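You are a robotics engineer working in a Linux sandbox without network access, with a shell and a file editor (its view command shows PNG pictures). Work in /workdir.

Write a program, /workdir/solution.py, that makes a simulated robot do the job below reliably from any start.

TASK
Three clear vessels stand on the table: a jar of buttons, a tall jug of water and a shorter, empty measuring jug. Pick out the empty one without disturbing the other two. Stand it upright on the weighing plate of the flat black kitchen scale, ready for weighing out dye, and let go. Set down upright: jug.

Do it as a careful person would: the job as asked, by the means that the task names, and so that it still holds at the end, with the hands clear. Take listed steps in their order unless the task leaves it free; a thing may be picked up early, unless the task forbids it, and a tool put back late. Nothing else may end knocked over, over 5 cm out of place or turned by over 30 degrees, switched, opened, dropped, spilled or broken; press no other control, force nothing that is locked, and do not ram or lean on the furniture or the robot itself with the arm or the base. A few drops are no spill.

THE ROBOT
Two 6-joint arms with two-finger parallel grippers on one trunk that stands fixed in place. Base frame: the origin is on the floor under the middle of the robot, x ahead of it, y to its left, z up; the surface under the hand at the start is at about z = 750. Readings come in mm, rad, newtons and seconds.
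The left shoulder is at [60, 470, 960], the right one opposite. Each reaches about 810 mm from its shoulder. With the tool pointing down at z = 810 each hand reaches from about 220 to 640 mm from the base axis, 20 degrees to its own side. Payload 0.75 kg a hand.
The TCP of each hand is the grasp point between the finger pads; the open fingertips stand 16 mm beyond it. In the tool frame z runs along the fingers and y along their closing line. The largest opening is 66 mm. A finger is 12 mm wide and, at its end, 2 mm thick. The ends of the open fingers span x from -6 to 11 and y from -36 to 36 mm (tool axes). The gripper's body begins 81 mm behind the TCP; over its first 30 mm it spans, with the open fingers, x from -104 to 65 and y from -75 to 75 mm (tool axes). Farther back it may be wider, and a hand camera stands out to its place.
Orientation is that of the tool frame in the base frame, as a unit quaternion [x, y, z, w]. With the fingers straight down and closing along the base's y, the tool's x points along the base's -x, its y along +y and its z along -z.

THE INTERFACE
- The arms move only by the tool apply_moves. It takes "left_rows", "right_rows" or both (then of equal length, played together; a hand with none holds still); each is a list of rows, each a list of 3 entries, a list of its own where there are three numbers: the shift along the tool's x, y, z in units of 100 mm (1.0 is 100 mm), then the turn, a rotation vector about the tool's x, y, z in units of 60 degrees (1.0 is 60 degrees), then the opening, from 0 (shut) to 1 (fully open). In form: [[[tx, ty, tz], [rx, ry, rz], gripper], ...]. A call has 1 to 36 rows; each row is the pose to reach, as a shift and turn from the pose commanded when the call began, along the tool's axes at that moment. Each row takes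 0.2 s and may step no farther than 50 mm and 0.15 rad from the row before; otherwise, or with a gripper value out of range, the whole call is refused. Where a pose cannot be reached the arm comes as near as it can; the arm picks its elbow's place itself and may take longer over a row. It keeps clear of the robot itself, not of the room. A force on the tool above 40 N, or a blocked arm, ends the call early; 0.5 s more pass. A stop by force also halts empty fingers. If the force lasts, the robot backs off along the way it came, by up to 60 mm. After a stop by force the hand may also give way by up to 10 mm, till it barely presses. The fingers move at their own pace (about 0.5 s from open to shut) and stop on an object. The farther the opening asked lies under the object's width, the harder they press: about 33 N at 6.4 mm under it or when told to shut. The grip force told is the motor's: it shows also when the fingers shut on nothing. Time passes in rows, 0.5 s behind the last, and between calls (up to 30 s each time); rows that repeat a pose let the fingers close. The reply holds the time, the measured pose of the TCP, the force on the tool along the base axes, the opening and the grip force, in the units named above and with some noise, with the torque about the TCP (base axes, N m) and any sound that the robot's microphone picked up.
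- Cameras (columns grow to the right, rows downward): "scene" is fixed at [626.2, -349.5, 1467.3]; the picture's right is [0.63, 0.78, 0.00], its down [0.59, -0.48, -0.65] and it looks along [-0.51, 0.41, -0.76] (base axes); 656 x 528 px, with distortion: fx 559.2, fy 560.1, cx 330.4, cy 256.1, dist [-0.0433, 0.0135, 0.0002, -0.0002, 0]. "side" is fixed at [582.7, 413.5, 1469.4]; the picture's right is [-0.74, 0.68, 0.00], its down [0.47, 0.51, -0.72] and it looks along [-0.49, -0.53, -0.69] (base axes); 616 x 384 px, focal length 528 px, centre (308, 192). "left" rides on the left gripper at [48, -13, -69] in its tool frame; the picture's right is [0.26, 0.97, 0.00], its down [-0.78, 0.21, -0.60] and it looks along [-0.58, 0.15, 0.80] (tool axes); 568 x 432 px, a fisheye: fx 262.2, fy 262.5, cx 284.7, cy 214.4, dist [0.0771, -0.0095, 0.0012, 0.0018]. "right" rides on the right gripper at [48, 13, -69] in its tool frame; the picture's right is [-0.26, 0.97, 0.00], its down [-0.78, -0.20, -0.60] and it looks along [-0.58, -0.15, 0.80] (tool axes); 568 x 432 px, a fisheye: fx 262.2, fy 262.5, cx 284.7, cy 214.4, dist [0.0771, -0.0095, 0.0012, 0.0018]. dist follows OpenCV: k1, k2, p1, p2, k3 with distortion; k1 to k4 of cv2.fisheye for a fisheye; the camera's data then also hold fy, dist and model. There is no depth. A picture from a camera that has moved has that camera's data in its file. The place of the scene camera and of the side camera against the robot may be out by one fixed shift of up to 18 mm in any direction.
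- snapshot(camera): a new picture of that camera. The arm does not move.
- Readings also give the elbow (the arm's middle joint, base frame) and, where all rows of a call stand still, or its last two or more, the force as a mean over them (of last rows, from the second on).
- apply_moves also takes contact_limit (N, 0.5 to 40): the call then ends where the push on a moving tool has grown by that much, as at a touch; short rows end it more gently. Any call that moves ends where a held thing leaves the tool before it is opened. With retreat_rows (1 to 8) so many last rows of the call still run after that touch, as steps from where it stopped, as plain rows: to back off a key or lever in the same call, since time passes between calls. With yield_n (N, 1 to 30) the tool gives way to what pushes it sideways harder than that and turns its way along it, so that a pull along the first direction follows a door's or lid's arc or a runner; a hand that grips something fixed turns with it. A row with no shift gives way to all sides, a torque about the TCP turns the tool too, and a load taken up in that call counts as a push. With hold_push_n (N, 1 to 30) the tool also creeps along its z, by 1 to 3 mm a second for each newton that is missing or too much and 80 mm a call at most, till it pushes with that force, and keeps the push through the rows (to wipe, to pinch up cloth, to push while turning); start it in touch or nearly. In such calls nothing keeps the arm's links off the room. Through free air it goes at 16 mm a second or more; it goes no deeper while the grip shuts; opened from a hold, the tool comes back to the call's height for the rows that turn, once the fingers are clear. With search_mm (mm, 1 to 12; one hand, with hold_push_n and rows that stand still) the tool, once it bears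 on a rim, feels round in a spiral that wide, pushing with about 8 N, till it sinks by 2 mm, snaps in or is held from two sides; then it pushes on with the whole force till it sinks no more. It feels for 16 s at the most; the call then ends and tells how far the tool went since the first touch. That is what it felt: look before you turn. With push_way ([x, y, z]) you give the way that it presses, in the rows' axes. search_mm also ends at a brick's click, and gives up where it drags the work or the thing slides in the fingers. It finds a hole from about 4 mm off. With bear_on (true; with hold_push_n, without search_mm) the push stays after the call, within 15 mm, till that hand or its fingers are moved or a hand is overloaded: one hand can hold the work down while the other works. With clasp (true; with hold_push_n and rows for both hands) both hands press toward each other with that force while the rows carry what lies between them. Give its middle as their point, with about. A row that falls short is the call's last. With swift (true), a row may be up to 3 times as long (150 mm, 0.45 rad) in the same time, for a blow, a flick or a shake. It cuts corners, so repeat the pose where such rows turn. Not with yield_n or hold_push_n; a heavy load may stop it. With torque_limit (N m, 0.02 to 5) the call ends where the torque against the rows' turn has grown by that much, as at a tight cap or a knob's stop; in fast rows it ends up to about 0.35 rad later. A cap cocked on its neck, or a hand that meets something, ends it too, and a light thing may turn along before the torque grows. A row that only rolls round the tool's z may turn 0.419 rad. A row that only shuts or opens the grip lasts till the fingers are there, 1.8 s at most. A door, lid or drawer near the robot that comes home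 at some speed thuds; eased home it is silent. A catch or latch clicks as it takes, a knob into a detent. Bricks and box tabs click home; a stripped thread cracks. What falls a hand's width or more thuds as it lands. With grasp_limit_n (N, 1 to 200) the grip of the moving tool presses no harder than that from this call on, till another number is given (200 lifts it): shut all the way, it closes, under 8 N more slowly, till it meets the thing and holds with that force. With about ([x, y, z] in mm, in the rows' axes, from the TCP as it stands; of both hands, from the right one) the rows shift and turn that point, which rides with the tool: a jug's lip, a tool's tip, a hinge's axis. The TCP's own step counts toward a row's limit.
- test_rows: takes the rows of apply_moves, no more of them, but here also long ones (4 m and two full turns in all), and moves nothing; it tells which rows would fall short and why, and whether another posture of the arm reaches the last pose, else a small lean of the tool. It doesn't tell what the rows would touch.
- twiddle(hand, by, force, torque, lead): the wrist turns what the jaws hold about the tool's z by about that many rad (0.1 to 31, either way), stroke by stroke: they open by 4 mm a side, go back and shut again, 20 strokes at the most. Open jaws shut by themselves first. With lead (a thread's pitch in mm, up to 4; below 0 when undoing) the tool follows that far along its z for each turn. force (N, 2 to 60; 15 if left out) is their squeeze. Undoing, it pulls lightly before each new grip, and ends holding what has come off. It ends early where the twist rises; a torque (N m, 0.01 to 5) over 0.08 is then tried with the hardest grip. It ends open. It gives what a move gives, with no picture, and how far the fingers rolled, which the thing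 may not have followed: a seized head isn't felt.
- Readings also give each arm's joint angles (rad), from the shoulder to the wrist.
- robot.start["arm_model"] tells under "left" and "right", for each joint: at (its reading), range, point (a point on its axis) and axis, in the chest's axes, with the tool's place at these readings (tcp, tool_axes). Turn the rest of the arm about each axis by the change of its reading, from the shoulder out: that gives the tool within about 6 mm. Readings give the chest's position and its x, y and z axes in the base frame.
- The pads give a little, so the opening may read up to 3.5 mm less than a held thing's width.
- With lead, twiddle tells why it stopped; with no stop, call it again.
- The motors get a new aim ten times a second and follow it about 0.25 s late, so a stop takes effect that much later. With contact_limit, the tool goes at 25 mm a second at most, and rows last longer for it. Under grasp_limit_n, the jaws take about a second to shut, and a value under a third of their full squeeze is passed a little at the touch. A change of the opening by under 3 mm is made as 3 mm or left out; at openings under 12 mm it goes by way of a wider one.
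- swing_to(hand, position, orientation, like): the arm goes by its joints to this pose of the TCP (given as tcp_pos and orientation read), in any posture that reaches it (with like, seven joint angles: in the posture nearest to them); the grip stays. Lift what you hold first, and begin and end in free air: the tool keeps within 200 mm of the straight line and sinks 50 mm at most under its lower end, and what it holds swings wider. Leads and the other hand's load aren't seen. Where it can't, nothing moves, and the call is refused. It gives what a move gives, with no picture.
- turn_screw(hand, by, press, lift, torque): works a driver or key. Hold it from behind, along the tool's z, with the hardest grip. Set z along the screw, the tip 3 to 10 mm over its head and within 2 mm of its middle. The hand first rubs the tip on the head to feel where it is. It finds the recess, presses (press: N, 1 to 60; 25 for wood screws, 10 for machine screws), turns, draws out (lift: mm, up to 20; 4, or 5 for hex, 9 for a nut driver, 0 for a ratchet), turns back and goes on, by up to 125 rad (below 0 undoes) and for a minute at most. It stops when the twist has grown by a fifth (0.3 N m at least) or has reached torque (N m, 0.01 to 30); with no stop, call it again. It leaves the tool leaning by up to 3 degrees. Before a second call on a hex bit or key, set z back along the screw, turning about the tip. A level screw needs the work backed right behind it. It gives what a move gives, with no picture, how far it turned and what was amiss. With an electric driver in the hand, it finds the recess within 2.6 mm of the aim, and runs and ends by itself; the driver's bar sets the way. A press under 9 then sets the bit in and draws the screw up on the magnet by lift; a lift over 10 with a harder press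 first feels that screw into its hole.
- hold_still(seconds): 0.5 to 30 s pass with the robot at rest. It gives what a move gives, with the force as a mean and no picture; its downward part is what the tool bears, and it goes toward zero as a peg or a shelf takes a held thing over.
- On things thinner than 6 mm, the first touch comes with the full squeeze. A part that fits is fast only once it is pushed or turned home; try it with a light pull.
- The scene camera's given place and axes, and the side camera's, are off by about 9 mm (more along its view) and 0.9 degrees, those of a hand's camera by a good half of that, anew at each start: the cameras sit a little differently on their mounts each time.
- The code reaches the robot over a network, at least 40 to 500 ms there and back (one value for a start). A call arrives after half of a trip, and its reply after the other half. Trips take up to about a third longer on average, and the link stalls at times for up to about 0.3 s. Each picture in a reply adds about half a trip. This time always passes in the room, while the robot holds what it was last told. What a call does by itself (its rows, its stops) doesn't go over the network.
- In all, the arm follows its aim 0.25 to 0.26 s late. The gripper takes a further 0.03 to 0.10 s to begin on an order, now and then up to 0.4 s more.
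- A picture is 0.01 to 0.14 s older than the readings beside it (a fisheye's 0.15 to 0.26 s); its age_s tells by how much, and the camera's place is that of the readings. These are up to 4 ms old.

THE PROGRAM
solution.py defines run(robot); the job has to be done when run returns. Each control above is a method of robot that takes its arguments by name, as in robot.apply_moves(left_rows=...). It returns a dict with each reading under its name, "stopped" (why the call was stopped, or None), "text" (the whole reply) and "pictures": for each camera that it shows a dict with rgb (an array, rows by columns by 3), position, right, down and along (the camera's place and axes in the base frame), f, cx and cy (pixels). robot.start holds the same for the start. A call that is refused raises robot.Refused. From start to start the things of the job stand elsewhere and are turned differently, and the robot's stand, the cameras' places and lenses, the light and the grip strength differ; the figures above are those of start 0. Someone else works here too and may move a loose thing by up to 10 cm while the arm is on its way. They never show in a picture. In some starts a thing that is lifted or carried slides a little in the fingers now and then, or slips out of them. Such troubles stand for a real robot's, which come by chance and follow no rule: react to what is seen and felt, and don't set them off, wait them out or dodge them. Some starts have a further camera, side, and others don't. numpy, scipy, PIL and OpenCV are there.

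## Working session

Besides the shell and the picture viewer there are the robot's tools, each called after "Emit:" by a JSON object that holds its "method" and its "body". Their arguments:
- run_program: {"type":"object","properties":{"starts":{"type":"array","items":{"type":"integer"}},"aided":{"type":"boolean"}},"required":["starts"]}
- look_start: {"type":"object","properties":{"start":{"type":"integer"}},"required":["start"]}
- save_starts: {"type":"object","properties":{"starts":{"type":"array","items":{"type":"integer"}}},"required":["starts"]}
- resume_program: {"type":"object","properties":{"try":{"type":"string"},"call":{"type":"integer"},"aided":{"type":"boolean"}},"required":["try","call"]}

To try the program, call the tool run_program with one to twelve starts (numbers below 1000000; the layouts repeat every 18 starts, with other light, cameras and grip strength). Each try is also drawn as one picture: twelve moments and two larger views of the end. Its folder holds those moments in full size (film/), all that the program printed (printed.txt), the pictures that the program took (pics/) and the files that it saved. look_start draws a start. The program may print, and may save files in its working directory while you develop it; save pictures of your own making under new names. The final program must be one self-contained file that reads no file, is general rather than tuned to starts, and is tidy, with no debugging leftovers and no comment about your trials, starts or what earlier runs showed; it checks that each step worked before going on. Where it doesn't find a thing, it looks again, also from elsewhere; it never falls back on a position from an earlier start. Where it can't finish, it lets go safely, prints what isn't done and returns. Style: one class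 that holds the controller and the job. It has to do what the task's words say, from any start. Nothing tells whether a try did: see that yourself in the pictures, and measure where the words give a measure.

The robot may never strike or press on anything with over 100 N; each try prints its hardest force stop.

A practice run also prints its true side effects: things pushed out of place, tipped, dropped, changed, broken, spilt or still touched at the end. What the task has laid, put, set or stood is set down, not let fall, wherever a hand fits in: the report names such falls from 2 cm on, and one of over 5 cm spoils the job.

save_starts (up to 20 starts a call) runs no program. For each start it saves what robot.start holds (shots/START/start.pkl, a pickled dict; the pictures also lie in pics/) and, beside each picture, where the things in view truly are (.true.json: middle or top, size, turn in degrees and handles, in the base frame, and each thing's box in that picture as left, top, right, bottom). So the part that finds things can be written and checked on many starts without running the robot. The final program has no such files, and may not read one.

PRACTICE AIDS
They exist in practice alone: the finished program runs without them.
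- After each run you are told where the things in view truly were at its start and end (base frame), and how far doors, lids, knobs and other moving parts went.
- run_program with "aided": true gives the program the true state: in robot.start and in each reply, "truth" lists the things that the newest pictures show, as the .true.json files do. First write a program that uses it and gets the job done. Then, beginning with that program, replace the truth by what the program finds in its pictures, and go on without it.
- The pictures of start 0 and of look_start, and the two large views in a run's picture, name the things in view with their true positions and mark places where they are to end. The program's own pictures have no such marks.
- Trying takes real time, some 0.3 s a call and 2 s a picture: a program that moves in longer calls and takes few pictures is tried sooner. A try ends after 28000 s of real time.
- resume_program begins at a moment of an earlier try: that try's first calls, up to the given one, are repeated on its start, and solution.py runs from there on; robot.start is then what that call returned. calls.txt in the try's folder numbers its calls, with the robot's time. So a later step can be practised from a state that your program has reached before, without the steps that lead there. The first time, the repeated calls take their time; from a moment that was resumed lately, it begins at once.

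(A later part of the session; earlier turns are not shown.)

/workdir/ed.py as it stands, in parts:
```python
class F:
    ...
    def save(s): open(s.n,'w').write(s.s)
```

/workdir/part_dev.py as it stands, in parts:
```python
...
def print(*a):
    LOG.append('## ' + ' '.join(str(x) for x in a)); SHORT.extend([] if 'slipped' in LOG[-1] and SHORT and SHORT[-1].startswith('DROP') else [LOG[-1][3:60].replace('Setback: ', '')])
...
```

Emit:
{"method": "run_program", "body": {"starts": [148,149,150,151,152,153,154,155,156,157,158,159]}}

```text
start 148: the program ran to its end; ended at 128 s after 75 calls; force stops 0; side effects: none; picture: runs/042_start148/film.png
truly, at the start (base frame, mm): dye jug middle [327.0, 241.0, 822.0], turned -139.0 degrees; kitchen scale pan top [338.0, -140.0, 768.0], turned -90.0 degrees; lid middle [340.0, 40.0, 917.0], turned -90.0 degrees; button jar middle [340.0, 40.0, 832.0], turned -90.0 degrees; water jug middle [364.0, 420.0, 855.0], turned 0.0 degrees; row counter count key middle [459.0, 214.0, 771.0], slid to -0.0 (shut 0.0, open 2.0); kitchen scale middle [320.0, -140.0, 759.0], turned -90.0 degrees; row counter reset key middle [459.0, 180.0, 771.0], slid to -0.0 (shut 0.0, open 2.0); button middle [352.0, 19.0, 757.0], turned -110.0 degrees; row counter middle [470.0, 200.0, 759.0], turned -90.0 degrees; button middle [328.0, 19.0, 757.0], turned -160.0 degrees; button middle [340.0, 40.0, 757.0], turned 0.0 degrees; button middle [364.0, 40.0, 757.0], turned -60.0 degrees; button middle [316.0, 40.0, 757.0], turned 150.0 degrees; kitchen scale tare button middle [234.0, -195.0, 769.0], slid to -0.0 (shut 0.0, open 2.0); button middle [352.0, 61.0, 757.0], turned 50.0 degrees
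truly, at the end (base frame, mm): dye jug middle [340.0, -128.0, 840.0], turned 87.0 degrees; kitchen scale pan top [338.0, -140.0, 768.0], turned -90.0 degrees; lid middle [340.0, 40.0, 917.0], turned -90.0 degrees; warp beam middle [533.0, -238.0, 764.0], turned to -0.0 degrees (shut 0.0, open -14.0); kitchen scale middle [320.0, -140.0, 759.0], turned -90.0 degrees; kitchen scale tare button middle [234.0, -195.0, 769.0], slid to -0.0 (shut 0.0, open 2.0); grooved heddle bar middle [633.0, -262.0, 781.0], turned 166.0 degrees; button jar middle [340.0, 40.0, 832.0], turned -90.0 degrees; water jug middle [364.0, 420.0, 855.0], turned 0.0 degrees; warp thread middle [676.0, -306.0, 773.0]; warp thread middle [677.0, -300.0, 773.0]; warp thread middle [678.0, -296.0, 773.0]; warp thread middle [679.0, -312.0, 773.0]; warp thread middle [680.0, -290.0, 773.0]; warp thread middle [681.0, -285.0, 773.0]; warp thread middle [682.0, -319.0, 773.0]
truly, parts that move: row counter count key slides from 0 (shut) to 2 (open) mm: -0 at the start, -0 to -0 on the way, -0 at the end; row counter reset key slides from 0 (shut) to 2 (open) mm: -0 at the start, -0 to -0 on the way, -0 at the end; kitchen scale tare button slides from 0 (shut) to 2 (open) mm: -0 at the start, -0 to -0 on the way, -0 at the end; warp beam wing nut turns from 0 (shut) to 180 (open) degrees: 0 at the start, 0 to 0 on the way, 0 at the end; warp beam turns from 0 (shut) to -14 (open) degrees: -0 at the start, -0 to -0 on the way, -0 at the end
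Setback: the jug is not seen where it stood.
Done: the empty jug stands on the weighing plate.

start 149: the program ran to its end; ended at 128 s after 76 calls; force stops 0; side effects: none; picture: runs/042_start149/film.png
truly, at the start (base frame, mm): dye jug middle [360.0, 277.0, 822.0], turned 10.0 degrees; kitchen scale pan top [388.0, -90.0, 768.0], turned -90.0 degrees; lid middle [390.0, 90.0, 917.0], turned -90.0 degrees; button jar middle [390.0, 90.0, 832.0], turned -90.0 degrees; kitchen scale middle [370.0, -90.0, 759.0], turned -90.0 degrees; kitchen scale tare button middle [284.0, -145.0, 769.0], slid to -0.0 (shut 0.0, open 2.0); button middle [378.0, 69.0, 757.0], turned -160.0 degrees; button middle [402.0, 69.0, 757.0], turned -110.0 degrees; button middle [366.0, 90.0, 757.0], turned 150.0 degrees; button middle [390.0, 90.0, 757.0], turned 0.0 degrees; button middle [415.0, 90.0, 757.0], turned -60.0 degrees; button middle [378.0, 111.0, 757.0], turned 100.0 degrees; button middle [402.0, 111.0, 757.0], turned 50.0 degrees; row counter reset key middle [509.0, 230.0, 771.0], slid to -0.0 (shut 0.0, open 2.0); row counter count key middle [509.0, 264.0, 771.0], slid to -0.0 (shut 0.0, open 2.0); water jug middle [414.0, 470.0, 855.0], turned 0.0 degrees
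truly, at the end (base frame, mm): dye jug middle [398.0, -75.0, 840.0], turned 46.0 degrees; kitchen scale pan top [388.0, -90.0, 768.0], turned -90.0 degrees; lid middle [390.0, 90.0, 917.0], turned -90.0 degrees; warp beam middle [583.0, -188.0, 764.0], turned to -0.0 degrees (shut 0.0, open -14.0); kitchen scale middle [370.0, -90.0, 759.0], turned -90.0 degrees; kitchen scale tare button middle [284.0, -145.0, 769.0], slid to -0.0 (shut 0.0, open 2.0); grooved heddle bar middle [683.0, -213.0, 781.0], turned 166.0 degrees; button jar middle [390.0, 90.0, 832.0], turned -90.0 degrees; warp thread middle [726.0, -256.0, 773.0]; warp thread middle [727.0, -250.0, 773.0]; warp thread middle [728.0, -246.0, 773.0]; warp thread middle [729.0, -262.0, 773.0]; warp thread middle [730.0, -240.0, 773.0]; warp thread middle [731.0, -235.0, 773.0]; warp thread middle [733.0, -230.0, 773.0]; warp thread middle [732.0, -269.0, 773.0]
truly, parts that move: kitchen scale tare button slides from 0 (shut) to 2 (open) mm: -0 at the start, -0 to -0 on the way, -0 at the end; row counter reset key slides from 0 (shut) to 2 (open) mm: -0 at the start, -0 to -0 on the way, -0 at the end; row counter count key slides from 0 (shut) to 2 (open) mm: -0 at the start, -0 to -0 on the way, -0 at the end; warp beam turns from 0 (shut) to -14 (open) degrees: -0 at the start, -0 to -0 on the way, -0 at the end; warp beam wing nut turns from 0 (shut) to 180 (open) degrees: 0 at the start, 0 to 0 on the way, 0 at the end
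Setback: the jug is not seen where it stood.
Done: the empty jug stands on the weighing plate.

start 150: the program ran to its end; ended at 105 s after 61 calls; force stops 0; side effects: none; picture: runs/042_start150/film.png
truly, at the start (base frame, mm): dye jug middle [335.0, 247.0, 822.0], turned 177.0 degrees; kitchen scale pan top [338.0, -140.0, 768.0], turned -90.0 degrees; lid middle [340.0, 40.0, 917.0], turned -90.0 degrees; button jar middle [340.0, 40.0, 832.0], turned -90.0 degrees; kitchen scale middle [320.0, -140.0, 759.0], turned -90.0 degrees; button middle [328.0, 19.0, 757.0], turned -160.0 degrees; button middle [352.0, 19.0, 757.0], turned -110.0 degrees; kitchen scale tare button middle [234.0, -195.0, 769.0], slid to -0.0 (shut 0.0, open 2.0); water jug middle [364.0, 420.0, 855.0], turned 0.0 degrees; button middle [340.0, 40.0, 757.0], turned 0.0 degrees; button middle [316.0, 40.0, 757.0], turned 150.0 degrees; button middle [365.0, 40.0, 757.0], turned -60.0 degrees; button middle [328.0, 61.0, 757.0], turned 100.0 degrees; button middle [352.0, 61.0, 757.0], turned 50.0 degrees; row counter count key middle [459.0, 214.0, 771.0], slid to -0.0 (shut 0.0, open 2.0); row counter reset key middle [459.0, 180.0, 771.0], slid to -0.0 (shut 0.0, open 2.0)
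truly, at the end (base frame, mm): dye jug middle [334.0, -129.0, 840.0], turned 101.0 degrees; kitchen scale pan top [338.0, -140.0, 768.0], turned -90.0 degrees; lid middle [340.0, 40.0, 917.0], turned -90.0 degrees; warp beam middle [533.0, -238.0, 764.0], turned to -0.0 degrees (shut 0.0, open -14.0); kitchen scale middle [320.0, -140.0, 759.0], turned -90.0 degrees; kitchen scale tare button middle [234.0, -195.0, 769.0], slid to -0.0 (shut 0.0, open 2.0); grooved heddle bar middle [633.0, -263.0, 781.0], turned 166.0 degrees; button jar middle [340.0, 40.0, 832.0], turned -90.0 degrees; water jug middle [364.0, 420.0, 855.0], turned 0.0 degrees; warp thread middle [676.0, -306.0, 773.0]; warp thread middle [677.0, -300.0, 773.0]; warp thread middle [678.0, -296.0, 773.0]; warp thread middle [680.0, -290.0, 773.0]; warp thread middle [679.0, -312.0, 773.0]; warp thread middle [681.0, -285.0, 773.0]; warp thread middle [683.0, -280.0, 773.0]
truly, parts that move: kitchen scale tare button slides from 0 (shut) to 2 (open) mm: -0 at the start, -0 to -0 on the way, -0 at the end; row counter count key slides from 0 (shut) to 2 (open) mm: -0 at the start, -0 to -0 on the way, -0 at the end; row counter reset key slides from 0 (shut) to 2 (open) mm: -0 at the start, -0 to -0 on the way, -0 at the end; warp beam wing nut turns from 0 (shut) to 180 (open) degrees: 0 at the start, 0 to 0 on the way, 0 at the end; warp beam turns from 0 (shut) to -14 (open) degrees: -0 at the start, -0 to -0 on the way, -0 at the end
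Done: the empty jug stands on the weighing plate.

start 151: the program ran to its end; ended at 152 s after 90 calls; force stops 0; side effects: none; picture: runs/042_start151/film.png
truly, at the start (base frame, mm): dye jug middle [275.0, 233.0, 822.0], turned -2.0 degrees; kitchen scale pan top [338.0, -90.0, 768.0], turned -90.0 degrees; lid middle [340.0, 90.0, 917.0], turned -90.0 degrees; button jar middle [340.0, 90.0, 832.0], turned -90.0 degrees; kitchen scale middle [320.0, -90.0, 759.0], turned -90.0 degrees; water jug middle [364.0, 470.0, 855.0], turned 0.0 degrees; button middle [352.0, 69.0, 757.0], turned -110.0 degrees; kitchen scale tare button middle [234.0, -145.0, 769.0], slid to -0.0 (shut 0.0, open 2.0); button middle [328.0, 69.0, 757.0], turned -160.0 degrees; button middle [340.0, 90.0, 757.0], turned 0.0 degrees; button middle [365.0, 90.0, 757.0], turned -60.0 degrees; button middle [316.0, 90.0, 757.0], turned 150.0 degrees; button middle [352.0, 111.0, 757.0], turned 50.0 degrees; button middle [328.0, 111.0, 757.0], turned 100.0 degrees; row counter count key middle [459.0, 264.0, 771.0], slid to -0.0 (shut 0.0, open 2.0); warp beam middle [533.0, -188.0, 764.0], turned to -0.0 degrees (shut 0.0, open -14.0)
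truly, at the end (base frame, mm): dye jug middle [339.0, -104.0, 840.0], turned -87.0 degrees; kitchen scale pan top [338.0, -90.0, 768.0], turned -90.0 degrees; lid middle [340.0, 90.0, 917.0], turned -90.0 degrees; warp beam middle [533.0, -188.0, 764.0], turned to -0.0 degrees (shut 0.0, open -14.0); button jar middle [340.0, 90.0, 832.0], turned -90.0 degrees; grooved heddle bar middle [633.0, -213.0, 781.0], turned 166.0 degrees; kitchen scale middle [320.0, -90.0, 759.0], turned -90.0 degrees; kitchen scale tare button middle [234.0, -145.0, 769.0], slid to -0.0 (shut 0.0, open 2.0); warp thread middle [676.0, -256.0, 773.0]; warp thread middle [677.0, -250.0, 773.0]; warp thread middle [678.0, -246.0, 773.0]; warp thread middle [680.0, -240.0, 773.0]; warp thread middle [681.0, -235.0, 773.0]; warp thread middle [679.0, -262.0, 773.0]; warp thread middle [683.0, -230.0, 773.0]; warp thread middle [684.0, -225.0, 773.0]
truly, parts that move: kitchen scale tare button slides from 0 (shut) to 2 (open) mm: -0 at the start, -0 to -0 on the way, -0 at the end; row counter count key slides from 0 (shut) to 2 (open) mm: -0 at the start, -0 to -0 on the way, -0 at the end; warp beam turns from 0 (shut) to -14 (open) degrees: -0 at the start, -0 to -0 on the way, -0 at the end; warp beam wing nut turns from 0 (shut) to 180 (open) degrees: 0 at the start, 0 to 0 on the way, 0 at the end; row counter reset key slides from 0 (shut) to 2 (open) mm: -0 at the start, -0 to -0 on the way, -0 at the end
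Setback: the jug is not seen where it stood.
Setback: the fingers shut on nothing.
Done: the empty jug stands on the weighing plate.

start 152: the program ran to its end; ended at 171 s after 85 calls; force stops 0; side effects: none; picture: runs/042_start152/film.png
truly, at the start (base frame, mm): dye jug middle [291.0, 232.0, 822.0], turned 89.0 degrees; kitchen scale pan top [388.0, -140.0, 768.0], turned -90.0 degrees; lid middle [390.0, 40.0, 917.0], turned -90.0 degrees; button jar middle [390.0, 40.0, 832.0], turned -90.0 degrees; kitchen scale middle [370.0, -140.0, 759.0], turned -90.0 degrees; button middle [378.0, 19.0, 757.0], turned -160.0 degrees; button middle [402.0, 19.0, 757.0], turned -110.0 degrees; button middle [366.0, 40.0, 757.0], turned 150.0 degrees; button middle [390.0, 40.0, 757.0], turned 0.0 degrees; kitchen scale tare button middle [284.0, -195.0, 769.0], slid to -0.0 (shut 0.0, open 2.0); button middle [415.0, 40.0, 757.0], turned -60.0 degrees; button middle [378.0, 61.0, 757.0], turned 100.0 degrees; button middle [402.0, 61.0, 757.0], turned 50.0 degrees; water jug middle [414.0, 420.0, 855.0], turned 0.0 degrees; row counter count key middle [509.0, 214.0, 771.0], slid to -0.0 (shut 0.0, open 2.0); row counter reset key middle [509.0, 180.0, 771.0], slid to -0.0 (shut 0.0, open 2.0)
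truly, at the end (base frame, mm): dye jug middle [396.0, -125.0, 840.0], turned 63.0 degrees; kitchen scale pan top [388.0, -140.0, 768.0], turned -90.0 degrees; lid middle [388.0, 37.0, 917.0], turned -87.0 degrees; warp beam middle [583.0, -238.0, 764.0], turned to -0.0 degrees (shut 0.0, open -14.0); kitchen scale middle [370.0, -140.0, 759.0], turned -90.0 degrees; kitchen scale tare button middle [284.0, -195.0, 769.0], slid to -0.0 (shut 0.0, open 2.0); grooved heddle bar middle [683.0, -263.0, 781.0], turned 166.0 degrees; button jar middle [388.0, 37.0, 832.0], turned -87.0 degrees; water jug middle [414.0, 420.0, 855.0], turned 0.0 degrees; warp thread middle [726.0, -306.0, 773.0]; warp thread middle [727.0, -300.0, 773.0]; warp thread middle [728.0, -296.0, 773.0]; warp thread middle [729.0, -312.0, 773.0]; warp thread middle [730.0, -290.0, 773.0]; warp thread middle [731.0, -285.0, 773.0]; warp thread middle [732.0, -319.0, 773.0]
truly, parts that move: kitchen scale tare button slides from 0 (shut) to 2 (open) mm: -0 at the start, -0 to -0 on the way, -0 at the end; row counter count key slides from 0 (shut) to 2 (open) mm: -0 at the start, -0 to -0 on the way, -0 at the end; row counter reset key slides from 0 (shut) to 2 (open) mm: -0 at the start, -0 to -0 on the way, -0 at the end; warp beam wing nut turns from 0 (shut) to 180 (open) degrees: 0 at the start, 0 to 0 on the way, 0 at the end; warp beam turns from 0 (shut) to -14 (open) degrees: -0 at the start, -0 to -0 on the way, -0 at the end
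Setback: the jug slipped out of the fingers.
Done: the empty jug stands on the weighing plate.

start 153: the program ran to its end; ended at 90 s after 58 calls; force stops 0; side effects: none; picture: runs/042_start153/film.png
truly, at the start (base frame, mm): dye jug middle [290.0, 204.0, 822.0], turned 72.0 degrees; kitchen scale pan top [338.0, -140.0, 768.0], turned -90.0 degrees; lid middle [340.0, 40.0, 917.0], turned -90.0 degrees; button jar middle [340.0, 40.0, 832.0], turned -90.0 degrees; kitchen scale middle [320.0, -140.0, 759.0], turned -90.0 degrees; kitchen scale tare button middle [234.0, -195.0, 769.0], slid to -0.0 (shut 0.0, open 2.0); button middle [328.0, 61.0, 757.0], turned 100.0 degrees; row counter reset key middle [459.0, 180.0, 771.0], slid to -0.0 (shut 0.0, open 2.0); button middle [352.0, 61.0, 757.0], turned 50.0 degrees; row counter count key middle [459.0, 214.0, 771.0], slid to -0.0 (shut 0.0, open 2.0); button middle [316.0, 40.0, 757.0], turned 150.0 degrees; button middle [328.0, 19.0, 757.0], turned -160.0 degrees; button middle [340.0, 40.0, 757.0], turned 0.0 degrees; button middle [364.0, 40.0, 757.0], turned -60.0 degrees; button middle [352.0, 19.0, 757.0], turned -110.0 degrees; row counter middle [470.0, 200.0, 759.0], turned -90.0 degrees
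truly, at the end (base frame, mm): dye jug middle [340.0, -136.0, 840.0], turned 78.0 degrees; kitchen scale pan top [338.0, -140.0, 768.0], turned -90.0 degrees; lid middle [340.0, 40.0, 917.0], turned -90.0 degrees; warp beam middle [533.0, -238.0, 764.0], turned to -0.0 degrees (shut 0.0, open -14.0); kitchen scale middle [320.0, -140.0, 759.0], turned -90.0 degrees; kitchen scale tare button middle [234.0, -195.0, 769.0], slid to -0.0 (shut 0.0, open 2.0); grooved heddle bar middle [633.0, -262.0, 781.0], turned 166.0 degrees; button jar middle [340.0, 40.0, 832.0], turned -90.0 degrees; water jug middle [364.0, 420.0, 855.0], turned 0.0 degrees; warp thread middle [676.0, -306.0, 773.0]; warp thread middle [677.0, -300.0, 773.0]; warp thread middle [678.0, -296.0, 773.0]; warp thread middle [679.0, -312.0, 773.0]; warp thread middle [680.0, -290.0, 773.0]; warp thread middle [681.0, -285.0, 773.0]; warp thread middle [683.0, -280.0, 773.0]
truly, parts that move: kitchen scale tare button slides from 0 (shut) to 2 (open) mm: -0 at the start, -0 to -0 on the way, -0 at the end; row counter reset key slides from 0 (shut) to 2 (open) mm: -0 at the start, -0 to -0 on the way, -0 at the end; row counter count key slides from 0 (shut) to 2 (open) mm: -0 at the start, -0 to -0 on the way, -0 at the end; warp beam turns from 0 (shut) to -14 (open) degrees: -0 at the start, -0 to -0 on the way, -0 at the end; warp beam wing nut turns from 0 (shut) to 180 (open) degrees: 0 at the start, 0 to 0 on the way, 0 at the end
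Done: the empty jug stands on the weighing plate.

start 154: the program ran to its end; ended at 97 s after 59 calls; force stops 0; side effects: none; picture: runs/042_start154/film.png
truly, at the start (base frame, mm): dye jug middle [279.0, 284.0, 822.0], turned 78.0 degrees; kitchen scale pan top [388.0, -90.0, 768.0], turned -90.0 degrees; lid middle [390.0, 90.0, 917.0], turned -90.0 degrees; button jar middle [390.0, 90.0, 832.0], turned -90.0 degrees; kitchen scale middle [370.0, -90.0, 759.0], turned -90.0 degrees; kitchen scale tare button middle [284.0, -145.0, 769.0], slid to -0.0 (shut 0.0, open 2.0); button middle [378.0, 69.0, 757.0], turned -160.0 degrees; button middle [402.0, 69.0, 757.0], turned -110.0 degrees; button middle [366.0, 90.0, 757.0], turned 150.0 degrees; button middle [390.0, 90.0, 757.0], turned 0.0 degrees; button middle [414.0, 90.0, 757.0], turned -60.0 degrees; button middle [378.0, 111.0, 757.0], turned 100.0 degrees; button middle [402.0, 111.0, 757.0], turned 50.0 degrees; water jug middle [414.0, 470.0, 855.0], turned 0.0 degrees; row counter count key middle [509.0, 264.0, 771.0], slid to -0.0 (shut 0.0, open 2.0); row counter reset key middle [509.0, 230.0, 771.0], slid to -0.0 (shut 0.0, open 2.0)
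truly, at the end (base frame, mm): dye jug middle [400.0, -83.0, 840.0], turned 74.0 degrees; kitchen scale pan top [388.0, -90.0, 768.0], turned -90.0 degrees; lid middle [390.0, 90.0, 917.0], turned -90.0 degrees; warp beam middle [583.0, -188.0, 764.0], turned to -0.0 degrees (shut 0.0, open -14.0); kitchen scale middle [370.0, -90.0, 759.0], turned -90.0 degrees; kitchen scale tare button middle [284.0, -145.0, 769.0], slid to -0.0 (shut 0.0, open 2.0); grooved heddle bar middle [683.0, -212.0, 781.0], turned 166.0 degrees; button jar middle [390.0, 90.0, 832.0], turned -90.0 degrees; warp thread middle [726.0, -256.0, 773.0]; warp thread middle [727.0, -250.0, 773.0]; warp thread middle [728.0, -246.0, 773.0]; warp thread middle [730.0, -240.0, 773.0]; warp thread middle [729.0, -262.0, 773.0]; warp thread middle [731.0, -235.0, 773.0]; warp thread middle [733.0, -230.0, 773.0]; warp thread middle [732.0, -269.0, 773.0]
truly, parts that move: kitchen scale tare button slides from 0 (shut) to 2 (open) mm: -0 at the start, -0 to -0 on the way, -0 at the end; row counter count key slides from 0 (shut) to 2 (open) mm: -0 at the start, -0 to -0 on the way, -0 at the end; row counter reset key slides from 0 (shut) to 2 (open) mm: -0 at the start, -0 to -0 on the way, -0 at the end; warp beam turns from 0 (shut) to -14 (open) degrees: -0 at the start, -0 to -0 on the way, -0 at the end; warp beam wing nut turns from 0 (shut) to 180 (open) degrees: 0 at the start, 0 to 0 on the way, 0 at the end
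Done: the empty jug stands on the weighing plate.

start 155: the program ran to its end; ended at 158 s after 89 calls; force stops 0; side effects: none; picture: runs/042_start155/film.png
truly, at the start (base frame, mm): dye jug middle [326.0, 293.0, 822.0], turned 133.0 degrees; kitchen scale pan top [338.0, -90.0, 768.0], turned -90.0 degrees; lid middle [340.0, 90.0, 917.0], turned -90.0 degrees; kitchen scale middle [320.0, -90.0, 759.0], turned -90.0 degrees; button jar middle [340.0, 90.0, 832.0], turned -90.0 degrees; kitchen scale tare button middle [234.0, -145.0, 769.0], slid to -0.0 (shut 0.0, open 2.0); row counter count key middle [459.0, 264.0, 771.0], slid to -0.0 (shut 0.0, open 2.0); water jug middle [364.0, 470.0, 855.0], turned 0.0 degrees; row counter reset key middle [459.0, 230.0, 771.0], slid to -0.0 (shut 0.0, open 2.0); button middle [352.0, 69.0, 757.0], turned -110.0 degrees; button middle [328.0, 69.0, 757.0], turned -160.0 degrees; row counter middle [470.0, 250.0, 759.0], turned -90.0 degrees; button middle [340.0, 90.0, 757.0], turned 0.0 degrees; button middle [364.0, 90.0, 757.0], turned -60.0 degrees; button middle [316.0, 90.0, 757.0], turned 150.0 degrees; button middle [352.0, 111.0, 757.0], turned 50.0 degrees
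truly, at the end (base frame, mm): dye jug middle [336.0, -72.0, 840.0], turned 89.0 degrees; kitchen scale pan top [338.0, -90.0, 768.0], turned -90.0 degrees; lid middle [339.0, 91.0, 918.0], turned -89.0 degrees; warp beam middle [533.0, -188.0, 764.0], turned to -0.0 degrees (shut 0.0, open -14.0); kitchen scale middle [320.0, -90.0, 759.0], turned -90.0 degrees; kitchen scale tare button middle [234.0, -145.0, 769.0], slid to -0.0 (shut 0.0, open 2.0); button jar middle [339.0, 91.0, 832.0], turned -89.0 degrees; grooved heddle bar middle [633.0, -212.0, 781.0], turned 166.0 degrees; warp thread middle [676.0, -256.0, 773.0]; warp thread middle [677.0, -250.0, 773.0]; warp thread middle [678.0, -246.0, 773.0]; warp thread middle [679.0, -262.0, 773.0]; warp thread middle [680.0, -240.0, 773.0]; warp thread middle [681.0, -235.0, 773.0]; warp thread middle [682.0, -269.0, 773.0]; warp thread middle [683.0, -230.0, 773.0]
truly, parts that move: kitchen scale tare button slides from 0 (shut) to 2 (open) mm: -0 at the start, -0 to -0 on the way, -0 at the end; row counter count key slides from 0 (shut) to 2 (open) mm: -0 at the start, -0 to -0 on the way, -0 at the end; row counter reset key slides from 0 (shut) to 2 (open) mm: -0 at the start, -0 to -0 on the way, -0 at the end; warp beam turns from 0 (shut) to -14 (open) degrees: -0 at the start, -0 to -0 on the way, -0 at the end; warp beam wing nut turns from 0 (shut) to 180 (open) degrees: 0 at the start, 0 to 0 on the way, 0 at the end
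Setback: the jug is not seen where it stood.
Setback: the jug is not seen where it stood.
Done: the empty jug stands on the weighing plate.

start 156: the program ran to its end; ended at 126 s after 77 calls; force stops 0; side effects: none; picture: runs/042_start156/film.png
truly, at the start (base frame, mm): dye jug middle [273.0, 289.0, 822.0], turned -5.0 degrees; kitchen scale pan top [338.0, -90.0, 768.0], turned -90.0 degrees; lid middle [340.0, 90.0, 917.0], turned -90.0 degrees; button jar middle [340.0, 90.0, 832.0], turned -90.0 degrees; water jug middle [364.0, 470.0, 855.0], turned 0.0 degrees; kitchen scale middle [320.0, -90.0, 759.0], turned -90.0 degrees; button middle [352.0, 69.0, 757.0], turned -110.0 degrees; button middle [328.0, 69.0, 757.0], turned -160.0 degrees; button middle [365.0, 90.0, 757.0], turned -60.0 degrees; button middle [340.0, 90.0, 757.0], turned 0.0 degrees; button middle [316.0, 90.0, 757.0], turned 150.0 degrees; row counter count key middle [459.0, 264.0, 771.0], slid to -0.0 (shut 0.0, open 2.0); button middle [352.0, 111.0, 757.0], turned 50.0 degrees; button middle [328.0, 111.0, 757.0], turned 100.0 degrees; row counter reset key middle [459.0, 230.0, 771.0], slid to -0.0 (shut 0.0, open 2.0); row counter middle [470.0, 250.0, 759.0], turned -90.0 degrees
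truly, at the end (base frame, mm): dye jug middle [337.0, -105.0, 840.0], turned -89.0 degrees; kitchen scale pan top [338.0, -90.0, 768.0], turned -90.0 degrees; lid middle [340.0, 90.0, 917.0], turned -90.0 degrees; warp beam middle [533.0, -188.0, 764.0], turned to -0.0 degrees (shut 0.0, open -14.0); kitchen scale middle [320.0, -90.0, 759.0], turned -90.0 degrees; kitchen scale tare button middle [234.0, -145.0, 769.0], slid to -0.0 (shut 0.0, open 2.0); button jar middle [340.0, 90.0, 832.0], turned -90.0 degrees; grooved heddle bar middle [633.0, -213.0, 781.0], turned 166.0 degrees; warp thread middle [676.0, -256.0, 773.0]; warp thread middle [677.0, -250.0, 773.0]; warp thread middle [678.0, -246.0, 773.0]; warp thread middle [679.0, -262.0, 773.0]; warp thread middle [680.0, -240.0, 773.0]; warp thread middle [681.0, -235.0, 773.0]; water jug middle [364.0, 470.0, 855.0], turned 0.0 degrees; warp thread middle [683.0, -230.0, 773.0]
truly, parts that move: row counter count key slides from 0 (shut) to 2 (open) mm: -0 at the start, -0 to -0 on the way, -0 at the end; row counter reset key slides from 0 (shut) to 2 (open) mm: -0 at the start, -0 to -0 on the way, -0 at the end; kitchen scale tare button slides from 0 (shut) to 2 (open) mm: -0 at the start, -0 to -0 on the way, -0 at the end; warp beam wing nut turns from 0 (shut) to 180 (open) degrees: 0 at the start, 0 to 0 on the way, 0 at the end; warp beam turns from 0 (shut) to -14 (open) degrees: -0 at the start, -0 to -0 on the way, -0 at the end
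Setback: the jug is not seen where it stood.
Done: the empty jug stands on the weighing plate.

start 157: the program ran to its end; ended at 101 s after 61 calls; force stops 0; side effects: none; picture: runs/042_start157/film.png
truly, at the start (base frame, mm): dye jug middle [274.0, 245.0, 822.0], turned -20.0 degrees; kitchen scale pan top [338.0, -140.0, 768.0], turned -90.0 degrees; lid middle [340.0, 40.0, 917.0], turned -90.0 degrees; button jar middle [340.0, 40.0, 832.0], turned -90.0 degrees; water jug middle [364.0, 420.0, 855.0], turned 0.0 degrees; kitchen scale middle [320.0, -140.0, 759.0], turned -90.0 degrees; button middle [328.0, 19.0, 757.0], turned -160.0 degrees; button middle [352.0, 19.0, 757.0], turned -110.0 degrees; button middle [340.0, 40.0, 757.0], turned 0.0 degrees; button middle [316.0, 40.0, 757.0], turned 150.0 degrees; button middle [365.0, 40.0, 757.0], turned -60.0 degrees; kitchen scale tare button middle [234.0, -195.0, 769.0], slid to -0.0 (shut 0.0, open 2.0); button middle [328.0, 61.0, 757.0], turned 100.0 degrees; button middle [352.0, 61.0, 757.0], turned 50.0 degrees; row counter count key middle [459.0, 214.0, 771.0], slid to -0.0 (shut 0.0, open 2.0); row counter reset key middle [459.0, 180.0, 771.0], slid to -0.0 (shut 0.0, open 2.0)
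truly, at the end (base frame, mm): dye jug middle [350.0, -156.0, 840.0], turned -97.0 degrees; kitchen scale pan top [338.0, -140.0, 768.0], turned -90.0 degrees; lid middle [340.0, 40.0, 917.0], turned -90.0 degrees; warp beam middle [533.0, -238.0, 764.0], turned to -0.0 degrees (shut 0.0, open -14.0); kitchen scale middle [320.0, -140.0, 759.0], turned -90.0 degrees; kitchen scale tare button middle [234.0, -195.0, 769.0], slid to -0.0 (shut 0.0, open 2.0); grooved heddle bar middle [633.0, -263.0, 781.0], turned 166.0 degrees; button jar middle [340.0, 40.0, 832.0], turned -90.0 degrees; water jug middle [364.0, 420.0, 855.0], turned 0.0 degrees; warp thread middle [676.0, -306.0, 773.0]; warp thread middle [677.0, -300.0, 773.0]; warp thread middle [678.0, -296.0, 773.0]; warp thread middle [680.0, -290.0, 773.0]; warp thread middle [679.0, -312.0, 773.0]; warp thread middle [681.0, -285.0, 773.0]; warp thread middle [683.0, -280.0, 773.0]
truly, parts that move: kitchen scale tare button slides from 0 (shut) to 2 (open) mm: -0 at the start, -0 to -0 on the way, -0 at the end; row counter count key slides from 0 (shut) to 2 (open) mm: -0 at the start, -0 to -0 on the way, -0 at the end; row counter reset key slides from 0 (shut) to 2 (open) mm: -0 at the start, -0 to -0 on the way, -0 at the end; warp beam wing nut turns from 0 (shut) to 180 (open) degrees: 0 at the start, 0 to 0 on the way, 0 at the end; warp beam turns from 0 (shut) to -14 (open) degrees: -0 at the start, -0 to -0 on the way, -0 at the end
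Done: the empty jug stands on the weighing plate.

start 158: the program ran to its end; ended at 109 s after 57 calls; force stops 0; side effects: none; picture: runs/042_start158/film.png
truly, at the start (base frame, mm): dye jug middle [345.0, 279.0, 822.0], turned -60.0 degrees; kitchen scale pan top [388.0, -90.0, 768.0], turned -90.0 degrees; lid middle [390.0, 90.0, 917.0], turned -90.0 degrees; water jug middle [414.0, 470.0, 855.0], turned 0.0 degrees; kitchen scale middle [370.0, -90.0, 759.0], turned -90.0 degrees; button jar middle [390.0, 90.0, 832.0], turned -90.0 degrees; kitchen scale tare button middle [284.0, -145.0, 769.0], slid to -0.0 (shut 0.0, open 2.0); button middle [378.0, 69.0, 757.0], turned -160.0 degrees; button middle [402.0, 69.0, 757.0], turned -110.0 degrees; row counter count key middle [509.0, 264.0, 771.0], slid to -0.0 (shut 0.0, open 2.0); button middle [366.0, 90.0, 757.0], turned 150.0 degrees; button middle [390.0, 90.0, 757.0], turned 0.0 degrees; button middle [414.0, 90.0, 757.0], turned -60.0 degrees; button middle [378.0, 111.0, 757.0], turned 100.0 degrees; red yarn sample card middle [530.0, 440.0, 751.0], turned -92.0 degrees; row counter reset key middle [509.0, 230.0, 771.0], slid to -0.0 (shut 0.0, open 2.0)
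truly, at the end (base frame, mm): dye jug middle [386.0, -105.0, 840.0], turned -94.0 degrees; kitchen scale pan top [388.0, -90.0, 768.0], turned -90.0 degrees; lid middle [390.0, 90.0, 917.0], turned -90.0 degrees; warp beam middle [583.0, -188.0, 764.0], turned to -0.0 degrees (shut 0.0, open -14.0); kitchen scale middle [370.0, -90.0, 759.0], turned -90.0 degrees; kitchen scale tare button middle [284.0, -145.0, 769.0], slid to -0.0 (shut 0.0, open 2.0); grooved heddle bar middle [683.0, -212.0, 781.0], turned 166.0 degrees; button jar middle [390.0, 90.0, 832.0], turned -90.0 degrees; warp thread middle [726.0, -256.0, 773.0]; warp thread middle [727.0, -250.0, 773.0]; warp thread middle [728.0, -246.0, 773.0]; warp thread middle [730.0, -240.0, 773.0]; warp thread middle [729.0, -262.0, 773.0]; warp thread middle [731.0, -235.0, 773.0]; warp thread middle [733.0, -230.0, 773.0]; warp thread middle [732.0, -269.0, 773.0]
truly, parts that move: kitchen scale tare button slides from 0 (shut) to 2 (open) mm: -0 at the start, -0 to -0 on the way, -0 at the end; row counter count key slides from 0 (shut) to 2 (open) mm: -0 at the start, -0 to -0 on the way, -0 at the end; row counter reset key slides from 0 (shut) to 2 (open) mm: -0 at the start, -0 to -0 on the way, -0 at the end; warp beam turns from 0 (shut) to -14 (open) degrees: -0 at the start, -0 to -0 on the way, -0 at the end; warp beam wing nut turns from 0 (shut) to 180 (open) degrees: 0 at the start, 0 to 0 on the way, 0 at the end
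Done: the empty jug stands on the weighing plate.

start 159: the program ran to its end; ended at 162 s after 75 calls; force stops 0; side effects: none; picture: runs/042_start159/film.png
truly, at the start (base frame, mm): dye jug middle [374.0, 198.0, 822.0], turned -177.0 degrees; kitchen scale pan top [388.0, -140.0, 768.0], turned -90.0 degrees; lid middle [390.0, 40.0, 917.0], turned -90.0 degrees; button jar middle [390.0, 40.0, 832.0], turned -90.0 degrees; kitchen scale middle [370.0, -140.0, 759.0], turned -90.0 degrees; kitchen scale tare button middle [284.0, -195.0, 769.0], slid to -0.0 (shut 0.0, open 2.0); button middle [378.0, 19.0, 757.0], turned -160.0 degrees; button middle [402.0, 19.0, 757.0], turned -110.0 degrees; button middle [366.0, 40.0, 757.0], turned 150.0 degrees; button middle [390.0, 40.0, 757.0], turned 0.0 degrees; button middle [415.0, 40.0, 757.0], turned -60.0 degrees; button middle [378.0, 61.0, 757.0], turned 100.0 degrees; button middle [402.0, 61.0, 757.0], turned 50.0 degrees; water jug middle [414.0, 420.0, 855.0], turned 0.0 degrees; warp beam wing nut middle [626.0, -69.0, 764.0], turned to 0.0 degrees (shut 0.0, open 180.0); warp beam middle [583.0, -238.0, 764.0], turned to -0.0 degrees (shut 0.0, open -14.0)
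truly, at the end (base frame, mm): dye jug middle [398.0, -130.0, 840.0], turned 115.0 degrees; kitchen scale pan top [388.0, -140.0, 768.0], turned -90.0 degrees; lid middle [390.0, 40.0, 917.0], turned -90.0 degrees; warp beam middle [583.0, -238.0, 764.0], turned to -0.0 degrees (shut 0.0, open -14.0); kitchen scale middle [370.0, -140.0, 759.0], turned -90.0 degrees; kitchen scale tare button middle [284.0, -195.0, 769.0], slid to -0.0 (shut 0.0, open 2.0); grooved heddle bar middle [683.0, -263.0, 781.0], turned 166.0 degrees; button jar middle [390.0, 40.0, 832.0], turned -90.0 degrees; water jug middle [414.0, 420.0, 855.0], turned 0.0 degrees; warp thread middle [726.0, -306.0, 773.0]; warp thread middle [727.0, -300.0, 773.0]; warp thread middle [728.0, -296.0, 773.0]; warp thread middle [729.0, -312.0, 773.0]; warp thread middle [730.0, -290.0, 773.0]; warp thread middle [731.0, -285.0, 773.0]; warp thread middle [733.0, -280.0, 773.0]
truly, parts that move: kitchen scale tare button slides from 0 (shut) to 2 (open) mm: -0 at the start, -0 to -0 on the way, -0 at the end; warp beam wing nut turns from 0 (shut) to 180 (open) degrees: 0 at the start, 0 to 0 on the way, 0 at the end; warp beam turns from 0 (shut) to -14 (open) degrees: -0 at the start, -0 to -0 on the way, -0 at the end; row counter reset key slides from 0 (shut) to 2 (open) mm: -0 at the start, -0 to -0 on the way, -0 at the end; row counter count key slides from 0 (shut) to 2 (open) mm: -0 at the start, -0 to -0 on the way, -0 at the end
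Setback: the jug is not seen where it stood.
Done: the empty jug stands on the weighing plate.
```

```bash
cd /workdir && python3 - <<'EOF'
import numpy as np
from PIL import Image, ImageDraw
E={148:(340,-128,87,338,-140),149:(398,-75,46,388,-90),150:(334,-129,101,338,-140),151:(339,-104,-87,338,-90),152:(396,-125,63,388,-140),153:(340,-136,78,338,-140),154:(400,-83,74,388,-90),155:(336,-72,89,338,-90),156:(337,-105,-89,338,-90),157:(350,-156,-97,338,-140),158:(386,-105,-94,388,-90),159:(398,-130,115,388,-140)}
print({k:round(float(np.hypot(x-14.5*np.cos(np.radians(a))-px,y-14.5*np.sin(np.radians(a))-py)),1) for k,(x,y,a,px,py) in E.items()})
import glob
S=Image.new('RGB',(1280,720))
for i,k in enumerate(E):
    im=Image.open(sorted(glob.glob(f'runs/042_start{k}/film/*.png'))[-1]).convert('RGB').resize((320,240)); ImageDraw.Draw(im).text((4,4),str(k),fill=(255,255,0)); S.paste(im,(320*(i%4),240*(i//4)))
S.save('ends042.png')
EOF
cmp solution.py runs/042_start159/solution.py && echo same
```

```text
{148: 2.8, 149: 4.6, 150: 3.5, 151: 0.5, 152: 2.5, 153: 10.2, 154: 10.6, 155: 4.2, 156: 1.3, 157: 13.9, 158: 1.1, 159: 16.4}
same
```

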